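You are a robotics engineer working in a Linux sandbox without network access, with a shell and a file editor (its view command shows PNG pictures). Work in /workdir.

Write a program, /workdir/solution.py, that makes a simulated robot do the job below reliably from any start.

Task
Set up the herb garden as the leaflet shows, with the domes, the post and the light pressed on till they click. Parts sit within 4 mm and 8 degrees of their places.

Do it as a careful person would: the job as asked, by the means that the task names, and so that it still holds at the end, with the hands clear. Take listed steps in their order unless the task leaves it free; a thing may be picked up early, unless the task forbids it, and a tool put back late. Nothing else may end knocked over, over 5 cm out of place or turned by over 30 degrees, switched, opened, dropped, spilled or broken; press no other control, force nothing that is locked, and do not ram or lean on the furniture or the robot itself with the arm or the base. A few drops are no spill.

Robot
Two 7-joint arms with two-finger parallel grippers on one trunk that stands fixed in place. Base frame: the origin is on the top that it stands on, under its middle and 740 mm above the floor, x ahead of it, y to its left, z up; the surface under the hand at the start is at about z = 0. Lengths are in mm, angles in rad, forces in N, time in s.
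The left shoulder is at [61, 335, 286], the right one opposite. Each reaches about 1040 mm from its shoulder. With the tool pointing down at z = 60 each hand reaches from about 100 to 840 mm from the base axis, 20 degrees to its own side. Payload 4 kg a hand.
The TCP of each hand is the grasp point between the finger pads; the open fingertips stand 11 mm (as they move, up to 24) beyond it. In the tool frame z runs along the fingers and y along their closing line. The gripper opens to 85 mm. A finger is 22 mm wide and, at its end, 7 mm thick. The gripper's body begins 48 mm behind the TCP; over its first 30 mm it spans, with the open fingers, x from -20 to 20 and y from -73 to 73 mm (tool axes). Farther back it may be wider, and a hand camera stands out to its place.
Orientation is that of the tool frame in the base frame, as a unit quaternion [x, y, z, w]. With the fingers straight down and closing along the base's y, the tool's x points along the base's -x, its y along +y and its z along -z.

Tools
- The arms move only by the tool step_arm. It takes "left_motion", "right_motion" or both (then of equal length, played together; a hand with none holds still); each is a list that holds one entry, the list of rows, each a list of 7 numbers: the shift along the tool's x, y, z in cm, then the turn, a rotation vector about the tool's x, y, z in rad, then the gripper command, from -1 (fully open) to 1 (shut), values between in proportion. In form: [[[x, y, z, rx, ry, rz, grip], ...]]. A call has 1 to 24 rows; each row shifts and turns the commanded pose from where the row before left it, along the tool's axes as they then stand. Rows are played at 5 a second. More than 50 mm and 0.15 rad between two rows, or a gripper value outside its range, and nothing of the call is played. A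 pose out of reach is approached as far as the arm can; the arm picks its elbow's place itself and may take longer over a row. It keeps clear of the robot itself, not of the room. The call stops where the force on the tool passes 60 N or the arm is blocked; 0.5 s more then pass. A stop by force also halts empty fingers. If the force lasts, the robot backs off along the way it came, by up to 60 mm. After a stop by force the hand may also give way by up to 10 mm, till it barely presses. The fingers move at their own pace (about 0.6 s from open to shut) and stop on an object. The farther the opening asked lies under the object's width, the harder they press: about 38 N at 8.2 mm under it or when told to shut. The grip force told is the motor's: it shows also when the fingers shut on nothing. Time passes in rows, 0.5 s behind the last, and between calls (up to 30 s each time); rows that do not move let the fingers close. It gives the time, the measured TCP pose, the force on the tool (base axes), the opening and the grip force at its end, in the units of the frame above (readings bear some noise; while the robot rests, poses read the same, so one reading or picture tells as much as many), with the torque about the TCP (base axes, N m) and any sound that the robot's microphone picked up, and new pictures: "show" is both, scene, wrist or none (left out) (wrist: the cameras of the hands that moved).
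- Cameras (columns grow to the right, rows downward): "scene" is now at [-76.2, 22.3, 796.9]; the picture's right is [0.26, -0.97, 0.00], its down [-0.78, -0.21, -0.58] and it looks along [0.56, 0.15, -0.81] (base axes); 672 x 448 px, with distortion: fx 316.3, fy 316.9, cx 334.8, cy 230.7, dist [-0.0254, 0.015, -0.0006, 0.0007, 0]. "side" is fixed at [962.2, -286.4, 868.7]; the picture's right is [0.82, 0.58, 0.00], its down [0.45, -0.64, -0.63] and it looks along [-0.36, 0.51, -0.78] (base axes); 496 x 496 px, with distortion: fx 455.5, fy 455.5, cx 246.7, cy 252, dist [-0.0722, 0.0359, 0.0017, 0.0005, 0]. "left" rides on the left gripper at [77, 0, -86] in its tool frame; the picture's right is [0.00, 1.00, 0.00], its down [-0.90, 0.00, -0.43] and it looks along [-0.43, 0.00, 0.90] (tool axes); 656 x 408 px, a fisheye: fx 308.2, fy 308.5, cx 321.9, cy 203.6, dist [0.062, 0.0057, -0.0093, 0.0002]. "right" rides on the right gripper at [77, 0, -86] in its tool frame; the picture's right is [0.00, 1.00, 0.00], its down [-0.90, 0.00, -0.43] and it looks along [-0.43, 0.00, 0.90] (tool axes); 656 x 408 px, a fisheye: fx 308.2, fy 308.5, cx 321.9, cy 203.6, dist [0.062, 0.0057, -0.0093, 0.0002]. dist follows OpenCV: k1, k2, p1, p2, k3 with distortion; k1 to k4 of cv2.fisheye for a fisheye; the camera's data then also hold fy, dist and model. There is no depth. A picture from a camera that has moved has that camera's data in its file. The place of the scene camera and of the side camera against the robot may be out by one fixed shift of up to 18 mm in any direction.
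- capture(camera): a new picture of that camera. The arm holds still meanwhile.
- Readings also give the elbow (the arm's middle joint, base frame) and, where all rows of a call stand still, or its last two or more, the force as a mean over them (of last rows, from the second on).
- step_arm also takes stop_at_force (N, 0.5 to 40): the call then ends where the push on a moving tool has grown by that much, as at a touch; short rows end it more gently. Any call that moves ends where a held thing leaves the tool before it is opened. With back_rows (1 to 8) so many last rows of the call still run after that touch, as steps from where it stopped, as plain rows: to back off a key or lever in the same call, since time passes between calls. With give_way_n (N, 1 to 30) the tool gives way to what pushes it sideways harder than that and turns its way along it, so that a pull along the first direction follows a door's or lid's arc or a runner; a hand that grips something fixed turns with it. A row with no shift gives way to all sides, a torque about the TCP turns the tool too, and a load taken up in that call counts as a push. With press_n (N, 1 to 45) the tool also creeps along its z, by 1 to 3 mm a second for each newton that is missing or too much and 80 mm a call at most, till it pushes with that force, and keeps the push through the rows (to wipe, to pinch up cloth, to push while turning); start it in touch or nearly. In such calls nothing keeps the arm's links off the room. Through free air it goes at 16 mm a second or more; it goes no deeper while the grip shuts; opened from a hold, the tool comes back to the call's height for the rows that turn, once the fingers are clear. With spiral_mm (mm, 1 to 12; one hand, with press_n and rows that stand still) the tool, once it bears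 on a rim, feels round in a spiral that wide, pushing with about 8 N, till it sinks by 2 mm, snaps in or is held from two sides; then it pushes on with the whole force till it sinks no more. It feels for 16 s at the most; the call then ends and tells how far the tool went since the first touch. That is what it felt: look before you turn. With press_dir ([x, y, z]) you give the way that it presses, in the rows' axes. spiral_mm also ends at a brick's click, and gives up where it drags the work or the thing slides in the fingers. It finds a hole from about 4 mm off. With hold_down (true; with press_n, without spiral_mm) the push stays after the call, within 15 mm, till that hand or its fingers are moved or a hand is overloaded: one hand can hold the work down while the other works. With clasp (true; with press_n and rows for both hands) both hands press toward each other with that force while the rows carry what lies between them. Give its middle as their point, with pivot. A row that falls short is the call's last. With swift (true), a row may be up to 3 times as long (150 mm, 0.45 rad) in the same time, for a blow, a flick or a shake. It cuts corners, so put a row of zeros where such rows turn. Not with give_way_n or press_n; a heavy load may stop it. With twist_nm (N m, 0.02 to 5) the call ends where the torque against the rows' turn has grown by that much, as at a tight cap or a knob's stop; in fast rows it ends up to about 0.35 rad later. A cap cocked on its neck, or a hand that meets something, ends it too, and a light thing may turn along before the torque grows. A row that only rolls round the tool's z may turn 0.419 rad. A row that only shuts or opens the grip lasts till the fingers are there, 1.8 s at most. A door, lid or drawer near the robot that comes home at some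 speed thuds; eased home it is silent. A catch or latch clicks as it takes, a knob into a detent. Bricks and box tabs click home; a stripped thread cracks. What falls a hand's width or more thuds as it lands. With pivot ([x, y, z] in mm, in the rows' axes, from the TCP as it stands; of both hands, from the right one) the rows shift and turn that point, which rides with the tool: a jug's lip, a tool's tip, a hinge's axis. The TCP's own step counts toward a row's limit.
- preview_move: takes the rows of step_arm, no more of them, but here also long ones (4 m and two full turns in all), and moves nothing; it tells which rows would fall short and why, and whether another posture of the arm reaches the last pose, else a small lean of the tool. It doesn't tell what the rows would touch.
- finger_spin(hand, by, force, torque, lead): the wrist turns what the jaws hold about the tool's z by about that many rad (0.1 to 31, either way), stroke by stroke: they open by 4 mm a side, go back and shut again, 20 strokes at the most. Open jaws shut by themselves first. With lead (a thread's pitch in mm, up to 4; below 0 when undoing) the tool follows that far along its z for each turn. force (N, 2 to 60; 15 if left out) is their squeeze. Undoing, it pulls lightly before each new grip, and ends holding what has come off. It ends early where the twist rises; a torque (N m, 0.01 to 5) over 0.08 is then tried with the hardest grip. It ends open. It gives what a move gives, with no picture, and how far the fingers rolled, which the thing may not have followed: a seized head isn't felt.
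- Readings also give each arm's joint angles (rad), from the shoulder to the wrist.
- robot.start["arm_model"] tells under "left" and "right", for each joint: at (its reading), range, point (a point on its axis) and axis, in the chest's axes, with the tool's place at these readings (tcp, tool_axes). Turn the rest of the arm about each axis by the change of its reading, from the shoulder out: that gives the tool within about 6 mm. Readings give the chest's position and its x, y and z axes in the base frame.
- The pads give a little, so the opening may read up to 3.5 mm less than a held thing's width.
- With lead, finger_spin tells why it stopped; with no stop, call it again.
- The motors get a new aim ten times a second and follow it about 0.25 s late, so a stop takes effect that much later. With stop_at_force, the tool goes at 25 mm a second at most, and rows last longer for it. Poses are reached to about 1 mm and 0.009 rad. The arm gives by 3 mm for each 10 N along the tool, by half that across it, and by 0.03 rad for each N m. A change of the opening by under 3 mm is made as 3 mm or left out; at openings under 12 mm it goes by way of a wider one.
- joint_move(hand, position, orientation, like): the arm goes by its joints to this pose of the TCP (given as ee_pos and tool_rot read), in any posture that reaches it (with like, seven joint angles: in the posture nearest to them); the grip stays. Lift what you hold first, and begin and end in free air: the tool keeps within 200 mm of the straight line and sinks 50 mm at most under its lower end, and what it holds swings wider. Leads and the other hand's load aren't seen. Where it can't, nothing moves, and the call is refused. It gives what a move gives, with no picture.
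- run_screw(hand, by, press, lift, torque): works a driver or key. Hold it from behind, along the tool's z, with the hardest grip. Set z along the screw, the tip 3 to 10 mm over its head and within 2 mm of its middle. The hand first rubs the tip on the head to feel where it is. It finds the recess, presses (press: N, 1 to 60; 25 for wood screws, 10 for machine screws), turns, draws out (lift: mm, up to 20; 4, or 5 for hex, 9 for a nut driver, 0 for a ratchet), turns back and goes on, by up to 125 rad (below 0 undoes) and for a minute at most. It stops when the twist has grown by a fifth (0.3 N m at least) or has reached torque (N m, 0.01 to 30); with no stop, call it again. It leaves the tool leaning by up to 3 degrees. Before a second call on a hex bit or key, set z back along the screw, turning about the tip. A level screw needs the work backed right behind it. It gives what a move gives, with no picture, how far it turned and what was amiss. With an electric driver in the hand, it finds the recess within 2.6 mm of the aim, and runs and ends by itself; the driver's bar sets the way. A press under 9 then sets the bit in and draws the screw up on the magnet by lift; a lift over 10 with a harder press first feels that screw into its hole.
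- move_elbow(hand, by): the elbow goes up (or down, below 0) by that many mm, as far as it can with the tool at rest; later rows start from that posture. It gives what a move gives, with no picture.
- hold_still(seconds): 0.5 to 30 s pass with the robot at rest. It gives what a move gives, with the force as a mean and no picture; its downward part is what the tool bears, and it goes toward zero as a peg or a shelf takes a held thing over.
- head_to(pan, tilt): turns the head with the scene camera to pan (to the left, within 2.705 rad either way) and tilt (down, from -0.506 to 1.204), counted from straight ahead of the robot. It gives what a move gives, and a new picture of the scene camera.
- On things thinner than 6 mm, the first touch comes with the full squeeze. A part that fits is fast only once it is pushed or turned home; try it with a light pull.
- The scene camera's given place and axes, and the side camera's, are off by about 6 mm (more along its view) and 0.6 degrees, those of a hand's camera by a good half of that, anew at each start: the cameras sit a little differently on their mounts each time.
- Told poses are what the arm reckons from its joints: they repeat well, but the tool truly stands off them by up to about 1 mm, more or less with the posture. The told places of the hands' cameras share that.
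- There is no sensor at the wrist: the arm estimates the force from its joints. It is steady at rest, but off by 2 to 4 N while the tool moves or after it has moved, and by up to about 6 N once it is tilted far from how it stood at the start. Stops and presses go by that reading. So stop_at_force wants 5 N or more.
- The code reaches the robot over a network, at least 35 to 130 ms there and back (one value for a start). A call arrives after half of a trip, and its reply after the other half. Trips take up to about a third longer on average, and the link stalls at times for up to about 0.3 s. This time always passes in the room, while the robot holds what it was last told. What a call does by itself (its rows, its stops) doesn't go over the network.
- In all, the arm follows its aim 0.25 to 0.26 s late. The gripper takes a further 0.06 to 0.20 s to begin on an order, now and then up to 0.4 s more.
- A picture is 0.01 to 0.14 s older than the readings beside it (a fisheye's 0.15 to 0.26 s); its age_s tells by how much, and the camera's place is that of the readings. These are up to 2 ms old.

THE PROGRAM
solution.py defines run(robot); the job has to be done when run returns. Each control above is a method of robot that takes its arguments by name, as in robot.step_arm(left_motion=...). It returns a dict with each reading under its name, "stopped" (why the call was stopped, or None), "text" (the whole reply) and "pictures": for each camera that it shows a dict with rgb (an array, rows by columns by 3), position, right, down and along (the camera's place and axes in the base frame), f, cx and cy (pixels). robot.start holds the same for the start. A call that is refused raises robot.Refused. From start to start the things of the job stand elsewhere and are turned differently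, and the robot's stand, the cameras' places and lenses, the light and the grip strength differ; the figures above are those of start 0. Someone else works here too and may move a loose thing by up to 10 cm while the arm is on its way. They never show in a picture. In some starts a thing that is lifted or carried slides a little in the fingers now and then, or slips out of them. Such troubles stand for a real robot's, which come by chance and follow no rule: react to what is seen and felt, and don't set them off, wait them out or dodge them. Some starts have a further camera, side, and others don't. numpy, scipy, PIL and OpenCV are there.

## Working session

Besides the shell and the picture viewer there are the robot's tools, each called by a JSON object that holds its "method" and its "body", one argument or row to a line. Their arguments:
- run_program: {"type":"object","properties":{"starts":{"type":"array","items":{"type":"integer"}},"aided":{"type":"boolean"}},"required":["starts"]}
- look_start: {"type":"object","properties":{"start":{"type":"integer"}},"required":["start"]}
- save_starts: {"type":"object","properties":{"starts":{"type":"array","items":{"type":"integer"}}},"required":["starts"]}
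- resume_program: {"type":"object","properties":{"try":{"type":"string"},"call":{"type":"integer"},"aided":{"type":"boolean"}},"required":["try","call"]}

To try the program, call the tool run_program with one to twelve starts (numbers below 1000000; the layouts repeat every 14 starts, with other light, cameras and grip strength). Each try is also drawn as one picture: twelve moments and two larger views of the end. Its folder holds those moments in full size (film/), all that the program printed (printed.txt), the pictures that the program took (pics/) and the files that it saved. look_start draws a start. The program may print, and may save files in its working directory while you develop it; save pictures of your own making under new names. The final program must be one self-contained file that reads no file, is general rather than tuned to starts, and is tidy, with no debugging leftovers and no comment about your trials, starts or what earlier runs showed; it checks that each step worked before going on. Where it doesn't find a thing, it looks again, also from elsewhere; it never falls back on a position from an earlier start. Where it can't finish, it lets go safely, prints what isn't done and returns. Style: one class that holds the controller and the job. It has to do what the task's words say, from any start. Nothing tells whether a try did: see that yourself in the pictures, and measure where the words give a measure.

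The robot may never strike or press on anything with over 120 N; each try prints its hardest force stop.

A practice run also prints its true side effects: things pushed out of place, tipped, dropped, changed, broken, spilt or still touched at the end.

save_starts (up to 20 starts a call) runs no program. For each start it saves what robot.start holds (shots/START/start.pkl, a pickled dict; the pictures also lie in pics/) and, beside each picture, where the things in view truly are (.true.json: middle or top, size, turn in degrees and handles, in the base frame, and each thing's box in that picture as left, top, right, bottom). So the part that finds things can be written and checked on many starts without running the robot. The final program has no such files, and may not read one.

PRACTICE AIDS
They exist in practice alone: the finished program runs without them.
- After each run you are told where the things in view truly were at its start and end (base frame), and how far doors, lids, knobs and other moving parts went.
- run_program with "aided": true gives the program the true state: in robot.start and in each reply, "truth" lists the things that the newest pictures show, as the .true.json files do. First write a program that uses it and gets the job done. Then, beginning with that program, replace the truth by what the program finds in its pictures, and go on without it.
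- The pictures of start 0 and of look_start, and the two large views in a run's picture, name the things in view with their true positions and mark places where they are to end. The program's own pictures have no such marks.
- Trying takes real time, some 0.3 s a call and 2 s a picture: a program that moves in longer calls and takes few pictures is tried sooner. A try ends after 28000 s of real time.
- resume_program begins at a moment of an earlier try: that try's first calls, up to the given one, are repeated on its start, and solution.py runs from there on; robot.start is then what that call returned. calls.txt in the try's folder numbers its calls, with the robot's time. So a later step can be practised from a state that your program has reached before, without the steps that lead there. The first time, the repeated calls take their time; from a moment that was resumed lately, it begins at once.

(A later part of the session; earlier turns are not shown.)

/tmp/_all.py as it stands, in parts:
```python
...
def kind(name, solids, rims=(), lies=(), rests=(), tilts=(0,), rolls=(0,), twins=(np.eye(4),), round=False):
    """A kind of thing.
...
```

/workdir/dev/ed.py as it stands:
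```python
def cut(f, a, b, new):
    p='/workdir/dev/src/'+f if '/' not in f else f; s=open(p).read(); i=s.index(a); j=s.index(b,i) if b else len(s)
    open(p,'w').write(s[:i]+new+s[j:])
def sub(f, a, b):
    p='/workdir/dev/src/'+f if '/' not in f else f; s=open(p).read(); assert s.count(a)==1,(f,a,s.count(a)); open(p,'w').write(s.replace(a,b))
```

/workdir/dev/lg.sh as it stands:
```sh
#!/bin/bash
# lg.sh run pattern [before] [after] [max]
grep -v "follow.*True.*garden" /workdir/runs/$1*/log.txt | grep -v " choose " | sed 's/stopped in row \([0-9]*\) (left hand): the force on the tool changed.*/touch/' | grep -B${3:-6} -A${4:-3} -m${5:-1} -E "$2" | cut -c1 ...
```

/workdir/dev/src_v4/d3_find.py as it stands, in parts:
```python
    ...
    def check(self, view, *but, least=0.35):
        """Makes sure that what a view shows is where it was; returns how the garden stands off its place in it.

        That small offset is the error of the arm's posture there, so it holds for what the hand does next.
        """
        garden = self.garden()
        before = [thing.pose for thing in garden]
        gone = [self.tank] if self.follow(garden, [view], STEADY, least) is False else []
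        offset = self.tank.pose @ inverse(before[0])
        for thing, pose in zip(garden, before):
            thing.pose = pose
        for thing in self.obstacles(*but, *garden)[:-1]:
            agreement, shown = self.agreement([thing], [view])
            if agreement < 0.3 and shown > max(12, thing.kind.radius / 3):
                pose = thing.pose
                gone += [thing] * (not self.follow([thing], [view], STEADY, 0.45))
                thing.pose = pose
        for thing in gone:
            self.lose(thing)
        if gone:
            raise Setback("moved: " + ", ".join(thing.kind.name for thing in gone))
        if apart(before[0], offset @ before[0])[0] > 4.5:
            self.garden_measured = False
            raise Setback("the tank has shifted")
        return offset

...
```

```bash
cd /workdir; python - <<'E'
exec(open('dev/ed.py').read())
sub('d3_find.py','shown > max(12, thing.kind.radius / 3)','shown > max(18, thing.kind.radius / 3)')
E
dev/mk.sh; dev/lg.sh 027_start43 "Setback" 6 14; dev/lg.sh 027_start46 "Setback" 4 6
```

```text
 525.5 FETCH light at [970.3 175.6  21. ] tilt 0.0 yaw 82.4 | err [ 2.   0.1 -0. ] true tilt 0 yaw 82 grip at [ 0.  85.2 29.7] lean 30 head -8 w 38.0
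 530.4   follow v86 True agree 0.72->0.91/137 moved [-1.7 -0.1 -0. ] 0.1 light at [968.6 175.6  21. ] tilt 0.1 yaw 82.3 | err [ 0.3  0.  -0. ] true tilt 0 yaw 82
 533.6   follow v87 True agree 0.92->0.92/141 moved [-0.1 -0.1 -0. ] 0.1 light at [968.5 175.5  21. ] tilt 0.2 yaw 82.3 | err [ 0.3 -0.  -0. ] true tilt 0 yaw 82
 542.0   in hand v88 agree 0.88/134 w 38.1 [ 0.5  0.1 -0.2] [-0.2 -0.  -0. ] light at [967.5 175.5  66.4] tilt 0.6 yaw 82.3 | err [ 0.2 -0.1  0.4] true tilt 0 yaw 82
 542.0 INSERT light 11 lean 30 head 13
 544.2      {} off [ 366.1  -12.9 -176.2] F [-2.4 -1.   0.4] w 0.0  stopped in row 4 (left hand): the held thing left the tool; the commanded pose is now the  
Setback: stopped in row 4 (left hand): the held thing left the tool; the commanded pose is now the measured one
 574.7   follow v92 False agree 0.24->0.24/116 moved [0. 0. 0.] 0.0 light at [547.5 205.3 242.4] tilt 0.1 yaw 102.8 | err [-392.8   27.7  221.4] true tilt 0 yaw 87
 574.7   follow v92 False agree 0.24->0.24/309 moved [0. 0. 0.] 0.0 light at [914.9 181.1  65.2] tilt 1.6 yaw 87.3 | err [-25.4   3.6  44.2] true tilt 0 yaw 87
 574.7 find_missing 4 views up to v92 True ['light at [941.2 177.   21. ] tilt 0.0 yaw 86.7 | err [ 0.9 -0.5 -0. ] true tilt 0 yaw 87']
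 618.8   follow v95 True agree 0.81->0.81/568 moved [ 0.  -0.1 -0.3] 0.0 tank at [561.3 208.3  38. ] tilt 0.0 yaw 103.2 | err [ 0.  -0.2 -1. ] true tilt 0 yaw 103
 618.8 post top [505.7 195.8 248.4] -> [505.6 195.7 248.1] post at [505.6 195.5 148.6] tilt 0.1 yaw 102.7 | err [ 0.3 -0.1 -1.4] true tilt 0 yaw 103
 618.8 FETCH light at [941.2 177.   21. ] tilt 0.0 yaw 86.7 | err [ 0.9 -0.5 -0. ] true tilt 0 yaw 87 grip at [ 0.  85.2 29.7] lean 30 head -3 w 38.0
 625.0   follow v96 True agree 0.81->0.92/136 moved [-1.1 -0.7 -0.1] 0.1 light at [940.1 176.3  21. ] tilt 0.1 yaw 86.8 | err [-0.2 -1.2 -0. ] true tilt 0 yaw 87
 628.1   follow v97 True agree 0.91->0.92/141 moved [0.3 0.1 0.1] 0.0 light at [940.3 176.4  21.1] tilt 0.1 yaw 86.8 | err [ 0.  -1.1  0.1] true tilt 0 yaw 87
 633.9   in hand v98 agree 0.89/133 w 38.1 [ 0.2  0.1 -0.5] [ 0.  -0.1 -0. ] light at [940.6 176.5  66.1] tilt 0.4 yaw 86.9 | err [ 0.3 -0.   0.1] true tilt 0 yaw 87
 633.9 INSERT light 11 lean 30 head 13
 639.3   in hand v99 agree 0.77/133 w 38.1 [-0.1 -0.   0.3] [-0.1 -0.3 -0.1] light at [547.6 205.1 281. ] tilt 0.2 yaw 102.4 | err [ 0.3 -0.5 -0.1] true tilt 0 yaw 103
 642.3      {'stop_at_force': 7} off [-0.2 -1.2 15.3] F [-2.7 -0.9 -2.8] w 38.1  touch
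 644.5      {'press_n': 10} off [-0.3 -1.   7.4] F [-7.3  0.2  5.1] w 38.1   
 646.2      {'press_n': 34} off [ 0.8 -1.1 -0.7] F [-14.8   3.7  30. ] w 38.1 heard: snap  
 197.6   in hand v28 agree 0.70/46 w 48.7 [0.2 0.  0.2] [-0.1 -0.6  0.2] basket at [457.8 189.6  65.1] tilt 74.2 yaw 106.6 | err [ 0.3 -0.1  0.1] true tilt 74 yaw -73
 197.6 INSERT basket 1 lean 69 head 108
 204.8   in hand v29 agree 0.53/46 w 48.7 [ 0.2 -0.   0.2] [ 0.  -0.6 -0. ] basket at [610.8 298.4 129.3] tilt 0.4 yaw 47.2 | err [ 0.3 -0.3 -0.7] true tilt 0 yaw -133
 210.6      {'stop_at_force': 7} off [ 0.6 -0.6  7.6] F [-1.1  2.1  3. ] w 42.8   
Setback: the basket slipped out
 215.0 INSERT basket 1 lean 69 head 92
 217.3   in hand v30 agree 0.48/48 w 48.7 [ 5.3 -0.   2.4] [ 0.5 -0.8 -0.6] basket at [610.6 298.3 123.6] tilt 1.3 yaw 31.8 | err [ 0.2 -0.4 -0.4] true tilt 0 yaw -148
 222.0      {'stop_at_force': 7} off [ 0.5 -0.9  1.3] F [-1.3  0.3  0.7] w 48.7   
 226.9   follow v32 True agree 0.64->0.62/32 moved [ 0.1  0.2 -0.5] 0.3 basket at [610.6 299.2  68.9] tilt 0.3 yaw 32.2 | err [-0.9  0.5 -0.1] true tilt 0 yaw -148
 226.9 FETCH basket at [233.7 127.6  36. ] tilt 0.0 yaw 31.9 | err [ 0.2  0.9 -0. ] true tilt 0 yaw 26 grip at [ 0.8 -3.1 66.8] lean 10 head -43 w 43.5
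 234.8   follow v33 True agree 0.76->0.78/65 moved [ 0.1 -0.7  0. ] 0.0 basket at [233.7 126.9  36. ] tilt 0.0 yaw 31.9 | err [0.3 0.2 0. ] true tilt 0 yaw 26
```

{"method": "run_program", "body": {
  "starts": [51,52,53,54,55,56,57,58,59,60,61,62],
  "aided": true
}}

```text
start 51: the program ran to its end; ended at 747 s after 420 calls; force stops 0; side effects: none; picture: runs/028_start51/film.png
truly, at the start (base frame, mm): herb garden tank middle [571.0, 224.0, 39.0], turned -55.0 degrees; grow deck middle [802.0, 230.0, 22.0], turned -92.0 degrees; grow basket middle [325.0, 310.0, 36.0], turned -65.0 degrees; peat plug middle [230.0, 282.0, 38.0], turned -177.0 degrees; grow basket middle [362.0, 196.0, 36.0], turned -180.0 degrees; peat plug middle [290.0, 195.0, 38.0], turned -180.0 degrees; grow basket middle [363.0, 106.0, 36.0], turned -180.0 degrees; peat plug middle [155.0, 59.0, 38.0], turned 43.0 degrees; grow dome middle [213.0, 359.0, 21.0], turned 127.0 degrees; grow dome middle [222.0, 195.0, 25.0], turned -180.0 degrees; grow dome middle [223.0, 105.0, 25.0], turned -180.0 degrees; lamp post middle [164.0, 194.0, 24.0], turned 0.0 degrees; grow light middle [1013.0, 240.0, 21.0], turned -99.0 degrees; herb garden leaflet middle [487.0, -90.0, 133.0], turned 175.0 degrees; herb garden parts board middle [268.0, 195.0, 12.0], turned -180.0 degrees
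truly, at the end (base frame, mm): herb garden tank middle [571.0, 224.0, 39.0], turned -55.0 degrees; grow deck middle [558.0, 214.0, 84.0], turned -55.0 degrees; grow basket middle [510.0, 283.0, 69.0], turned -80.0 degrees; peat plug middle [510.0, 283.0, 74.0], turned 153.0 degrees; grow basket middle [559.0, 215.0, 69.0], turned -178.0 degrees; peat plug middle [606.0, 143.0, 74.0], turned 141.0 degrees; grow basket middle [607.0, 144.0, 69.0], turned -165.0 degrees; peat plug middle [560.0, 216.0, 74.0], turned 92.0 degrees; grow dome middle [510.0, 283.0, 101.0], turned -6.0 degrees; grow dome middle [559.0, 215.0, 101.0], turned -21.0 degrees; grow dome middle [607.0, 144.0, 101.0], turned -169.0 degrees; lamp post middle [618.0, 256.0, 150.0], turned -55.0 degrees; grow light middle [583.0, 232.0, 242.0], turned -55.0 degrees; herb garden leaflet middle [487.0, -90.0, 133.0], turned 175.0 degrees; herb garden parts board middle [268.0, 195.0, 12.0], turned -180.0 degrees
Setback: stopped in row 4 (left hand): the arm was blocked; the commanded pose is now the measured one
The herb garden is set up. | sim 747 real 1167

start 52: the program did not end by itself; ended at 135 s after 77 calls; force stops 0; side effects: none; picture: runs/028_start52/film.png
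truly, at the start (base frame, mm): herb garden tank middle [526.0, 233.0, 39.0], turned 90.0 degrees; grow deck middle [753.0, 180.0, 22.0], turned -76.0 degrees; grow basket middle [377.0, 320.0, 36.0], turned -39.0 degrees; peat plug middle [276.0, 316.0, 38.0], turned -166.0 degrees; grow basket middle [351.0, 194.0, 36.0], turned 178.0 degrees; peat plug middle [351.0, 246.0, 38.0], turned -92.0 degrees; grow basket middle [348.0, 104.0, 36.0], turned 178.0 degrees; peat plug middle [276.0, 107.0, 38.0], turned 178.0 degrees; grow dome middle [215.0, 364.0, 21.0], turned -68.0 degrees; grow dome middle [211.0, 199.0, 25.0], turned 178.0 degrees; grow dome middle [208.0, 109.0, 25.0], turned 178.0 degrees; lamp post middle [154.0, 202.0, 24.0], turned -2.0 degrees; grow light middle [940.0, 276.0, 21.0], turned -26.0 degrees; herb garden leaflet middle [642.0, -105.0, 133.0], turned -178.0 degrees; herb garden parts board middle [257.0, 198.0, 12.0], turned 178.0 degrees
truly, at the end (base frame, mm): herb garden tank middle [526.0, 233.0, 39.0], turned 90.0 degrees; grow deck middle [542.0, 234.0, 84.0], turned -90.0 degrees; grow basket middle [377.0, 320.0, 36.0], turned -39.0 degrees; peat plug middle [276.0, 316.0, 38.0], turned -166.0 degrees; grow basket middle [351.0, 194.0, 36.0], turned 178.0 degrees; peat plug middle [351.0, 246.0, 38.0], turned -92.0 degrees; grow basket middle [348.0, 104.0, 36.0], turned 178.0 degrees; peat plug middle [276.0, 107.0, 38.0], turned 178.0 degrees; grow dome middle [215.0, 364.0, 21.0], turned -68.0 degrees; grow dome middle [211.0, 199.0, 25.0], turned 178.0 degrees; grow dome middle [208.0, 109.0, 25.0], turned 178.0 degrees; lamp post middle [154.0, 202.0, 24.0], turned -2.0 degrees; grow light middle [940.0, 276.0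, 21.0], turned -26.0 degrees; herb garden parts board middle [257.0, 198.0, 12.0], turned 178.0 degrees; herb garden leaflet middle [642.0, -105.0, 133.0], turned -178.0 degrees; herb garden parts board middle [823.0, 197.0, 5.0], turned -166.0 degrees

start 53: the program ran to its end; ended at 696 s after 455 calls; force stops 0; side effects: none; picture: runs/028_start53/film.png
truly, at the start (base frame, mm): herb garden tank middle [607.0, 170.0, 39.0], turned 87.0 degrees; grow deck middle [800.0, 183.0, 22.0], turned 86.0 degrees; grow basket middle [300.0, 376.0, 19.0], turned 139.0 degrees; peat plug middle [158.0, 323.0, 38.0], turned 15.0 degrees; grow basket middle [396.0, 220.0, 36.0], turned -14.0 degrees; peat plug middle [221.0, 174.0, 38.0], turned 26.0 degrees; grow basket middle [393.0, 139.0, 36.0], turned 78.0 degrees; peat plug middle [302.0, 103.0, 38.0], turned -179.0 degrees; grow dome middle [229.0, 282.0, 25.0], turned -179.0 degrees; grow dome middle [401.0, 348.0, 20.0], turned 24.0 degrees; grow dome middle [234.0, 102.0, 25.0], turned -179.0 degrees; lamp post middle [173.0, 190.0, 24.0], turned 1.0 degrees; grow light middle [1018.0, 182.0, 19.0], turned -28.0 degrees; herb garden leaflet middle [619.0, -95.0, 133.0], turned -176.0 degrees; herb garden parts board middle [277.0, 193.0, 12.0], turned -179.0 degrees
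truly, at the end (base frame, mm): herb garden tank middle [607.0, 170.0, 39.0], turned 87.0 degrees; grow deck middle [624.0, 169.0, 84.0], turned 87.0 degrees; grow basket middle [620.0, 84.0, 69.0], turned -66.0 degrees; peat plug middle [628.0, 255.0, 74.0], turned -94.0 degrees; grow basket middle [624.0, 169.0, 69.0], turned -54.0 degrees; grow basket middle [628.0, 255.0, 69.0], turned 52.0 degrees; peat plug middle [625.0, 170.0, 74.0], turned -155.0 degrees; grow dome middle [628.0, 255.0, 101.0], turned -85.0 degrees; grow dome middle [624.0, 169.0, 101.0], turned -62.0 degrees; grow dome middle [620.0, 84.0, 101.0], turned 138.0 degrees; lamp post middle [550.0, 173.0, 150.0], turned 87.0 degrees; grow light middle [592.0, 171.0, 242.0], turned 87.0 degrees; herb garden leaflet middle [619.0, -95.0, 133.0], turned -176.0 degrees
Setback: moved: basket
The herb garden is set up. | sim 696 real 1106

start 54: the program ran to its end; ended at 899 s after 471 calls; force stops 0; side effects: none; picture: runs/028_start54/film.png
truly, at the start (base frame, mm): herb garden tank middle [575.0, 172.0, 39.0], turned 180.0 degrees; grow deck middle [807.0, 215.0, 22.0], turned -95.0 degrees; grow basket middle [360.0, 273.0, 36.0], turned 72.0 degrees; peat plug middle [435.0, 376.0, 12.0], turned 139.0 degrees; grow basket middle [369.0, 202.0, 36.0], turned -180.0 degrees; peat plug middle [297.0, 202.0, 38.0], turned -180.0 degrees; grow basket middle [393.0, 109.0, 36.0], turned -14.0 degrees; peat plug middle [297.0, 112.0, 38.0], turned -180.0 degrees; grow dome middle [248.0, 349.0, 25.0], turned 89.0 degrees; grow dome middle [160.0, 43.0, 21.0], turned -162.0 degrees; grow dome middle [229.0, 112.0, 25.0], turned -180.0 degrees; lamp post middle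 [171.0, 202.0, 24.0], turned 0.0 degrees; grow light middle [1024.0, 210.0, 21.0], turned -168.0 degrees; herb garden leaflet middle [599.0, -94.0, 133.0], turned -178.0 degrees; herb garden parts board middle [275.0, 202.0, 12.0], turned -180.0 degrees
truly, at the end (base frame, mm): herb garden tank middle [575.0, 172.0, 39.0], turned -180.0 degrees; grow deck middle [575.0, 188.0, 84.0], turned 180.0 degrees; grow basket middle [576.0, 187.0, 69.0], turned 62.0 degrees; peat plug middle [662.0, 187.0, 74.0], turned 20.0 degrees; grow basket middle [661.0, 187.0, 69.0], turned -174.0 degrees; peat plug middle [491.0, 188.0, 74.0], turned -165.0 degrees; grow basket middle [491.0, 188.0, 69.0], turned 9.0 degrees; peat plug middle [576.0, 187.0, 74.0], turned -155.0 degrees; grow dome middle [491.0, 188.0, 101.0], turned 92.0 degrees; grow dome middle [576.0, 187.0, 101.0], turned -82.0 degrees; grow dome middle [661.0, 187.0, 101.0], turned -114.0 degrees; lamp post middle [575.0, 115.0, 150.0], turned 180.0 degrees; grow light middle [575.0, 157.0, 242.0], turned 180.0 degrees; herb garden leaflet middle [599.0, -94.0, 133.0], turned -178.0 degrees; herb garden parts board middle [879.0, 209.0, 5.0], turned 175.0 degrees
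Setback: stopped in row 4 (left hand): the held thing left the tool; the commanded pose is now the measured on
Setback: no clear way for the arm
Setback: a pose is out of reach
The herb garden is set up. | sim 899 real 1411

start 55: the program did not end by itself; ended at 164 s after 90 calls; force stops 0; side effects: herb light is still touched; picture: runs/028_start55/film.png
truly, at the start (base frame, mm): herb garden tank middle [583.0, 170.0, 39.0], turned 75.0 degrees; grow deck middle [856.0, 199.0, 22.0], turned -89.0 degrees; grow basket middle [368.0, 282.0, 36.0], turned 36.0 degrees; peat plug middle [272.0, 320.0, 38.0], turned -168.0 degrees; grow basket middle [352.0, 193.0, 36.0], turned -179.0 degrees; peat plug middle [238.0, 241.0, 38.0], turned 69.0 degrees; grow basket middle [354.0, 103.0, 36.0], turned -179.0 degrees; peat plug middle [282.0, 102.0, 38.0], turned -179.0 degrees; grow dome middle [220.0, 158.0, 25.0], turned -50.0 degrees; grow dome middle [154.0, 355.0, 21.0], turned 160.0 degrees; grow dome middle [192.0, 34.0, 23.0], turned 13.0 degrees; lamp post middle [154.0, 190.0, 24.0], turned 1.0 degrees; grow light middle [1008.0, 201.0, 21.0], turned -89.0 degrees; herb garden leaflet middle [601.0, -101.0, 133.0], turned -179.0 degrees; herb garden parts board middle [258.0, 191.0, 12.0], turned -179.0 degrees
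truly, at the end (base frame, mm): herb garden tank middle [583.0, 170.0, 39.0], turned 75.0 degrees; grow deck middle [599.0, 166.0, 84.0], turned -105.0 degrees; grow basket middle [368.0, 282.0, 36.0], turned 36.0 degrees; peat plug middle [272.0, 320.0, 38.0], turned -168.0 degrees; grow basket middle [352.0, 193.0, 36.0], turned -179.0 degrees; peat plug middle [238.0, 241.0, 38.0], turned 69.0 degrees; grow basket middle [354.0, 103.0, 36.0], turned -179.0 degrees; peat plug middle [282.0, 102.0, 38.0], turned -179.0 degrees; grow dome middle [220.0, 158.0, 25.0], turned -50.0 degrees; grow dome middle [154.0, 355.0, 21.0], turned 160.0 degrees; grow dome middle [192.0, 34.0, 23.0], turned 13.0 degrees; lamp post middle [154.0, 190.0, 24.0], turned 1.0 degrees; grow light middle [999.0, 204.0, 150.0], turned -90.0 degrees; herb garden parts board middle [928.0, 200.0, 5.0], turned -179.0 degrees; herb garden leaflet middle [601.0, -101.0, 133.0], turned -179.0 degrees

start 56: the program ran to its end; ended at 661 s after 425 calls; force stops 0; side effects: none; picture: runs/028_start56/film.png
truly, at the start (base frame, mm): herb garden tank middle [552.0, 225.0, 39.0], turned -87.0 degrees; grow deck middle [743.0, 197.0, 22.0], turned -90.0 degrees; grow basket middle [229.0, 276.0, 36.0], turned 82.0 degrees; peat plug middle [422.0, 280.0, 12.0], turned 127.0 degrees; grow basket middle [357.0, 200.0, 36.0], turned 180.0 degrees; peat plug middle [393.0, 364.0, 28.0], turned 73.0 degrees; grow basket middle [372.0, 127.0, 36.0], turned 44.0 degrees; peat plug middle [284.0, 111.0, 38.0], turned 180.0 degrees; grow dome middle [284.0, 346.0, 25.0], turned 97.0 degrees; grow dome middle [217.0, 201.0, 25.0], turned 180.0 degrees; grow dome middle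 [216.0, 111.0, 25.0], turned 180.0 degrees; lamp post middle [159.0, 201.0, 24.0], turned 0.0 degrees; grow light middle [958.0, 198.0, 21.0], turned 4.0 degrees; herb garden leaflet middle [594.0, -105.0, 133.0], turned 172.0 degrees; herb garden parts board middle [263.0, 201.0, 12.0], turned 180.0 degrees
truly, at the end (base frame, mm): herb garden tank middle [552.0, 225.0, 39.0], turned -87.0 degrees; grow deck middle [536.0, 224.0, 84.0], turned -87.0 degrees; grow basket middle [532.0, 309.0, 69.0], turned 146.0 degrees; peat plug middle [532.0, 310.0, 74.0], turned 113.0 degrees; grow basket middle [542.0, 138.0, 69.0], turned 150.0 degrees; peat plug middle [536.0, 223.0, 74.0], turned 52.0 degrees; grow basket middle [536.0, 224.0, 69.0], turned 23.0 degrees; peat plug middle [543.0, 138.0, 74.0], turned -159.0 degrees; grow dome middle [536.0, 224.0, 101.0], turned 71.0 degrees; grow dome middle [532.0, 309.0, 101.0], turned 173.0 degrees; grow dome middle [542.0, 138.0, 101.0], turned -171.0 degrees; lamp post middle [608.0, 229.0, 150.0], turned -87.0 degrees; grow light middle [566.0, 226.0, 242.0], turned -86.0 degrees; herb garden parts board middle [263.0, 201.0, 12.0], turned 180.0 degrees; herb garden leaflet middle [594.0, -105.0, 133.0], turned 172.0 degrees
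The herb garden is set up. | sim 661 real 1057

start 57: the program ran to its end; ended at 775 s after 340 calls; force stops 0; side effects: none; picture: runs/028_start57/film.png
truly, at the start (base frame, mm): herb garden tank middle [561.0, 208.0, 39.0], turned 103.0 degrees; grow deck middle [805.0, 265.0, 22.0], turned -95.0 degrees; grow basket middle [394.0, 325.0, 36.0], turned -95.0 degrees; peat plug middle [292.0, 293.0, 38.0], turned 104.0 degrees; grow basket middle [406.0, 214.0, 36.0], turned -74.0 degrees; peat plug middle [323.0, 202.0, 38.0], turned 179.0 degrees; grow basket middle [393.0, 111.0, 36.0], turned 179.0 degrees; peat plug middle [321.0, 112.0, 38.0], turned 179.0 degrees; grow dome middle [303.0, 362.0, 22.0], turned 119.0 degrees; grow dome middle [255.0, 204.0, 25.0], turned 179.0 degrees; grow dome middle [253.0, 114.0, 25.0], turned 179.0 degrees; lamp post middle [197.0, 205.0, 24.0], turned -1.0 degrees; grow light middle [968.0, 176.0, 21.0], turned 82.0 degrees; herb garden leaflet middle [512.0, -104.0, 133.0], turned -173.0 degrees; herb garden parts board middle [301.0, 203.0, 12.0], turned 179.0 degrees
truly, at the end (base frame, mm): herb garden tank middle [561.0, 208.0, 39.0], turned 103.0 degrees; grow deck middle [576.0, 213.0, 84.0], turned -77.0 degrees; grow basket middle [557.0, 296.0, 69.0], turned -145.0 degrees; peat plug middle [292.0, 235.0, 23.0], turned 141.0 degrees; grow basket middle [595.0, 129.0, 69.0], turned -101.0 degrees; peat plug middle [575.0, 214.0, 74.0], turned -170.0 degrees; grow basket middle [576.0, 213.0, 69.0], turned 164.0 degrees; peat plug middle [556.0, 296.0, 74.0], turned -133.0 degrees; grow dome middle [303.0, 362.0, 22.0], turned 119.0 degrees; grow dome middle [255.0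, 204.0, 25.0], turned 179.0 degrees; grow dome middle [253.0, 114.0, 25.0], turned 179.0 degrees; lamp post middle [197.0, 205.0, 24.0], turned -1.0 degrees; grow light middle [968.0, 176.0, 21.0], turned 82.0 degrees; herb garden leaflet middle [512.0, -104.0, 133.0], turned -173.0 degrees
Setback: moved: plug
Setback: no grip reaches the plug
Setback: no grip reaches the plug
Setback: no grip reaches the plug
Setback: no grip reaches the plug
Setback: no grip reaches the plug
Setback: no grip reaches the plug
Setback: no grip reaches the plug
Not done: plug, dome, dome, dome, post, light | sim 775 real 1308

start 58: the program ran to its end; ended at 752 s after 427 calls; force stops 0; side effects: none; picture: runs/028_start58/film.png
truly, at the start (base frame, mm): herb garden tank middle [596.0, 244.0, 39.0], turned 61.0 degrees; grow deck middle [824.0, 213.0, 22.0], turned -92.0 degrees; grow basket middle [190.0, 348.0, 36.0], turned 127.0 degrees; peat plug middle [297.0, 292.0, 38.0], turned -180.0 degrees; grow basket middle [240.0, 127.0, 36.0], turned -43.0 degrees; peat plug middle [297.0, 202.0, 38.0], turned -180.0 degrees; grow basket middle [348.0, 121.0, 36.0], turned 89.0 degrees; peat plug middle [236.0, 268.0, 38.0], turned -84.0 degrees; grow dome middle [271.0, 348.0, 25.0], turned -176.0 degrees; grow dome middle [229.0, 202.0, 25.0], turned -180.0 degrees; grow dome middle [421.0, 118.0, 21.0], turned -92.0 degrees; lamp post middle [171.0, 202.0, 24.0], turned 0.0 degrees; grow light middle [997.0, 172.0, 21.0], turned 100.0 degrees; herb garden leaflet middle [541.0, -102.0, 133.0], turned 169.0 degrees; herb garden parts board middle [275.0, 202.0, 12.0], turned -180.0 degrees
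truly, at the end (base frame, mm): herb garden tank middle [596.0, 244.0, 39.0], turned 61.0 degrees; grow deck middle [609.0, 237.0, 84.0], turned -119.0 degrees; grow basket middle [567.0, 162.0, 69.0], turned -20.0 degrees; peat plug middle [652.0, 312.0, 74.0], turned 125.0 degrees; grow basket middle [652.0, 311.0, 69.0], turned 41.0 degrees; peat plug middle [609.0, 235.0, 74.0], turned 148.0 degrees; grow basket middle [609.0, 237.0, 69.0], turned 157.0 degrees; peat plug middle [566.0, 163.0, 74.0], turned -19.0 degrees; grow dome middle [609.0, 237.0, 101.0], turned 56.0 degrees; grow dome middle [567.0, 162.0, 101.0], turned 138.0 degrees; grow dome middle [652.0, 311.0, 101.0], turned -17.0 degrees; lamp post middle [546.0, 272.0, 150.0], turned 61.0 degrees; grow light middle [583.0, 251.0, 242.0], turned 61.0 degrees; herb garden leaflet middle [541.0, -102.0, 133.0], turned 169.0 degrees; herb garden parts board middle [275.0, 202.0, 12.0], turned -180.0 degrees
The herb garden is set up. | sim 752 real 1219

start 59: the program did not end by itself; ended at 63 s after 41 calls; force stops 0; side effects: none; picture: runs/028_start59/film.png
truly, at the start (base frame, mm): herb garden tank middle [574.0, 232.0, 39.0], turned 1.0 degrees; grow deck middle [809.0, 170.0, 22.0], turned -90.0 degrees; grow basket middle [378.0, 325.0, 36.0], turned 13.0 degrees; peat plug middle [224.0, 363.0, 28.0], turned -168.0 degrees; grow basket middle [369.0, 202.0, 36.0], turned -180.0 degrees; peat plug middle [317.0, 334.0, 38.0], turned 8.0 degrees; grow basket middle [441.0, 99.0, 19.0], turned 79.0 degrees; peat plug middle [164.0, 60.0, 38.0], turned 170.0 degrees; grow dome middle [229.0, 292.0, 25.0], turned -180.0 degrees; grow dome middle [229.0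, 202.0, 25.0], turned -180.0 degrees; grow dome middle [229.0, 112.0, 25.0], turned -180.0 degrees; lamp post middle [171.0, 202.0, 24.0], turned 0.0 degrees; grow light middle [1029.0, 162.0, 20.0], turned 8.0 degrees; herb garden leaflet middle [583.0, -106.0, 133.0], turned 177.0 degrees; herb garden parts board middle [275.0, 202.0, 12.0], turned -180.0 degrees
truly, at the end (base frame, mm): herb garden tank middle [574.0, 232.0, 39.0], turned 1.0 degrees; grow deck middle [809.0, 170.0, 22.0], turned -90.0 degrees; grow basket middle [378.0, 325.0, 36.0], turned 13.0 degrees; peat plug middle [224.0, 363.0, 28.0], turned -168.0 degrees; grow basket middle [369.0, 202.0, 36.0], turned -180.0 degrees; peat plug middle [317.0, 334.0, 38.0], turned 8.0 degrees; grow basket middle [441.0, 99.0, 19.0], turned 79.0 degrees; peat plug middle [164.0, 60.0, 38.0], turned 170.0 degrees; grow dome middle [229.0, 292.0, 25.0], turned -180.0 degrees; grow dome middle [229.0, 202.0, 25.0], turned -180.0 degrees; grow dome middle [229.0, 112.0, 25.0], turned -180.0 degrees; lamp post middle [171.0, 202.0, 24.0], turned 0.0 degrees; grow light middle [1029.0, 162.0, 20.0], turned 8.0 degrees; herb garden parts board middle [275.0, 202.0, 12.0], turned -180.0 degrees; herb garden leaflet middle [583.0, -106.0, 133.0], turned 177.0 degrees

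start 60: the program did not end by itself; ended at 147 s after 76 calls; force stops 0; side effects: none; picture: runs/028_start60/film.png
truly, at the start (base frame, mm): herb garden tank middle [577.0, 220.0, 39.0], turned 77.0 degrees; grow deck middle [830.0, 183.0, 22.0], turned -93.0 degrees; grow basket middle [235.0, 127.0, 36.0], turned 26.0 degrees; peat plug middle [311.0, 283.0, 38.0], turned 175.0 degrees; grow basket middle [459.0, 189.0, 20.0], turned -75.0 degrees; peat plug middle [201.0, 345.0, 38.0], turned -169.0 degrees; grow basket middle [402.0, 104.0, 36.0], turned 171.0 degrees; peat plug middle [295.0, 104.0, 38.0], turned 175.0 degrees; grow dome middle [402.0, 348.0, 21.0], turned -63.0 degrees; grow dome middle [244.0, 214.0, 25.0], turned 33.0 degrees; grow dome middle [189.0, 46.0, 23.0], turned -32.0 degrees; lamp post middle [178.0, 205.0, 24.0], turned -5.0 degrees; grow light middle [983.0, 167.0, 21.0], turned -92.0 degrees; herb garden leaflet middle [522.0, -92.0, 133.0], turned 178.0 degrees; herb garden parts board middle [281.0, 196.0, 12.0], turned 175.0 degrees
truly, at the end (base frame, mm): herb garden tank middle [577.0, 220.0, 39.0], turned 77.0 degrees; grow deck middle [593.0, 217.0, 84.0], turned -103.0 degrees; grow basket middle [235.0, 127.0, 36.0], turned 26.0 degrees; peat plug middle [311.0, 283.0, 38.0], turned 175.0 degrees; grow basket middle [459.0, 189.0, 20.0], turned -75.0 degrees; peat plug middle [201.0, 345.0, 38.0], turned -169.0 degrees; grow basket middle [402.0, 104.0, 36.0], turned 171.0 degrees; peat plug middle [295.0, 104.0, 38.0], turned 175.0 degrees; grow dome middle [402.0, 348.0, 21.0], turned -63.0 degrees; grow dome middle [244.0, 214.0, 25.0], turned 33.0 degrees; grow dome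 middle [189.0, 46.0, 23.0], turned -32.0 degrees; lamp post middle [178.0, 205.0, 24.0], turned -5.0 degrees; grow light middle [983.0, 167.0, 21.0], turned -92.0 degrees; herb garden parts board middle [281.0, 196.0, 12.0], turned 175.0 degrees; herb garden leaflet middle [522.0, -92.0, 133.0], turned 178.0 degrees; herb garden parts board middle [903.0, 170.0, 5.0], turned 178.0 degrees

start 61: the program ran to its end; ended at 879 s after 462 calls; force stops 0; side effects: none; picture: runs/028_start61/film.png
truly, at the start (base frame, mm): herb garden tank middle [553.0, 207.0, 39.0], turned -88.0 degrees; grow deck middle [733.0, 196.0, 22.0], turned -94.0 degrees; grow basket middle [342.0, 330.0, 36.0], turned -81.0 degrees; peat plug middle [279.0, 284.0, 38.0], turned -177.0 degrees; grow basket middle [355.0, 197.0, 36.0], turned -177.0 degrees; peat plug middle [215.0, 337.0, 38.0], turned 103.0 degrees; grow basket middle [360.0, 107.0, 36.0], turned -177.0 degrees; peat plug middle [288.0, 104.0, 38.0], turned -177.0 degrees; grow dome middle [211.0, 280.0, 25.0], turned -177.0 degrees; grow dome middle [238.0, 204.0, 25.0], turned 158.0 degrees; grow dome middle [192.0, 47.0, 25.0], turned 4.0 degrees; lamp post middle [158.0, 188.0, 24.0], turned 3.0 degrees; grow light middle [885.0, 185.0, 21.0], turned -94.0 degrees; herb garden leaflet middle [598.0, -101.0, 133.0], turned 174.0 degrees; herb garden parts board middle [262.0, 193.0, 12.0], turned -177.0 degrees
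truly, at the end (base frame, mm): herb garden tank middle [553.0, 207.0, 39.0], turned -88.0 degrees; grow deck middle [536.0, 207.0, 84.0], turned -88.0 degrees; grow basket middle [533.0, 291.0, 69.0], turned -146.0 degrees; peat plug middle [540.0, 121.0, 74.0], turned -175.0 degrees; grow basket middle [539.0, 121.0, 69.0], turned 157.0 degrees; peat plug middle [533.0, 292.0, 74.0], turned 35.0 degrees; grow basket middle [537.0, 207.0, 69.0], turned 174.0 degrees; peat plug middle [537.0, 208.0, 74.0], turned -138.0 degrees; grow dome middle [533.0, 291.0, 101.0], turned 131.0 degrees; grow dome middle [537.0, 207.0, 101.0], turned 105.0 degrees; grow dome middle [539.0, 121.0, 101.0], turned 20.0 degrees; lamp post middle [610.0, 210.0, 150.0], turned -87.0 degrees; grow light middle [568.0, 208.0, 242.0], turned -88.0 degrees; herb garden leaflet middle [598.0, -101.0, 133.0], turned 174.0 degrees; herb garden parts board middle [262.0, 193.0, 12.0], turned -177.0 degrees
Setback: the post slipped out
Setback: the post doesn't go in
The herb garden is set up. | sim 879 real 1380

start 62: the program ran to its end; ended at 776 s after 442 calls; force stops 0; side effects: none; picture: runs/028_start62/film.png
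truly, at the start (base frame, mm): herb garden tank middle [586.0, 163.0, 39.0], turned -80.0 degrees; grow deck middle [791.0, 199.0, 22.0], turned 76.0 degrees; grow basket middle [453.0, 327.0, 19.0], turned 38.0 degrees; peat plug middle [212.0, 332.0, 38.0], turned -5.0 degrees; grow basket middle [365.0, 207.0, 36.0], turned 178.0 degrees; peat plug middle [218.0, 281.0, 38.0], turned 135.0 degrees; grow basket middle [456.0, 118.0, 20.0], turned -126.0 degrees; peat plug middle [343.0, 142.0, 38.0], turned -16.0 degrees; grow dome middle [275.0, 368.0, 22.0], turned -148.0 degrees; grow dome middle [225.0, 212.0, 25.0], turned 178.0 degrees; grow dome middle [222.0, 122.0, 25.0], turned 178.0 degrees; lamp post middle [167.0, 213.0, 24.0], turned -2.0 degrees; grow light middle [990.0, 142.0, 21.0], turned -74.0 degrees; herb garden leaflet middle [574.0, -103.0, 133.0], turned 179.0 degrees; herb garden parts board middle [271.0, 210.0, 12.0], turned 178.0 degrees
truly, at the end (base frame, mm): herb garden tank middle [586.0, 163.0, 39.0], turned -80.0 degrees; grow deck middle [571.0, 161.0, 84.0], turned 100.0 degrees; grow basket middle [556.0, 243.0, 69.0], turned -45.0 degrees; peat plug middle [586.0, 77.0, 74.0], turned 59.0 degrees; grow basket middle [571.0, 161.0, 69.0], turned 148.0 degrees; peat plug middle [557.0, 244.0, 74.0], turned 99.0 degrees; grow basket middle [586.0, 76.0, 69.0], turned -147.0 degrees; peat plug middle [570.0, 161.0, 74.0], turned 9.0 degrees; grow dome middle [571.0, 161.0, 101.0], turned 104.0 degrees; grow dome middle [556.0, 243.0, 101.0], turned 147.0 degrees; grow dome middle [586.0, 76.0, 101.0], turned 150.0 degrees; lamp post middle [642.0, 173.0, 150.0], turned -80.0 degrees; grow light middle [601.0, 166.0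, 242.0], turned -80.0 degrees; herb garden leaflet middle [574.0, -103.0, 133.0], turned 179.0 degrees
The herb garden is set up. | sim 776 real 1199
```

```bash
cd /workdir; free -m; cat /sys/fs/cgroup/memory.max /sys/fs/cgroup/memory.peak /sys/fs/cgroup/memory.events 2>/dev/null; for s in 52 55 59 60; do echo == $s; ls runs/028_start$s | head -8 | tr '\n' ' '; tail -3 runs/028_start$s/printed.txt; tail -2 runs/028_start$s/calls.txt | cut -c1-200; tail -2 runs/028_start$s/log.txt | cut -c1-200; done; df -h /workdir | tail -1
```

```text
               total        used        free      shared  buff/cache   available
Mem:            3984         390        2742          13        1085        3594
Swap:              0           0           0
== 52
calls.txt film film.png log.txt pics plan012.pkl plan021.pkl printed.txt 76 134.3 s hold_still
77 134.7 s capture
== 55
calls.txt film film.png log.txt pics plan012.pkl plan021.pkl printed.txt 89 161.4 s step_arm
90 164.1 s step_arm
== 59
calls.txt film film.png log.txt pics printed.txt solution.py start.pkl 40 62.6 s hold_still
41 62.7 s capture
== 60
calls.txt film film.png log.txt pics plan012.pkl plan021.pkl printed.txt 75 146.7 s hold_still
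76 146.9 s capture
/dev/vda        252G  7.0G   75G   9% /
```

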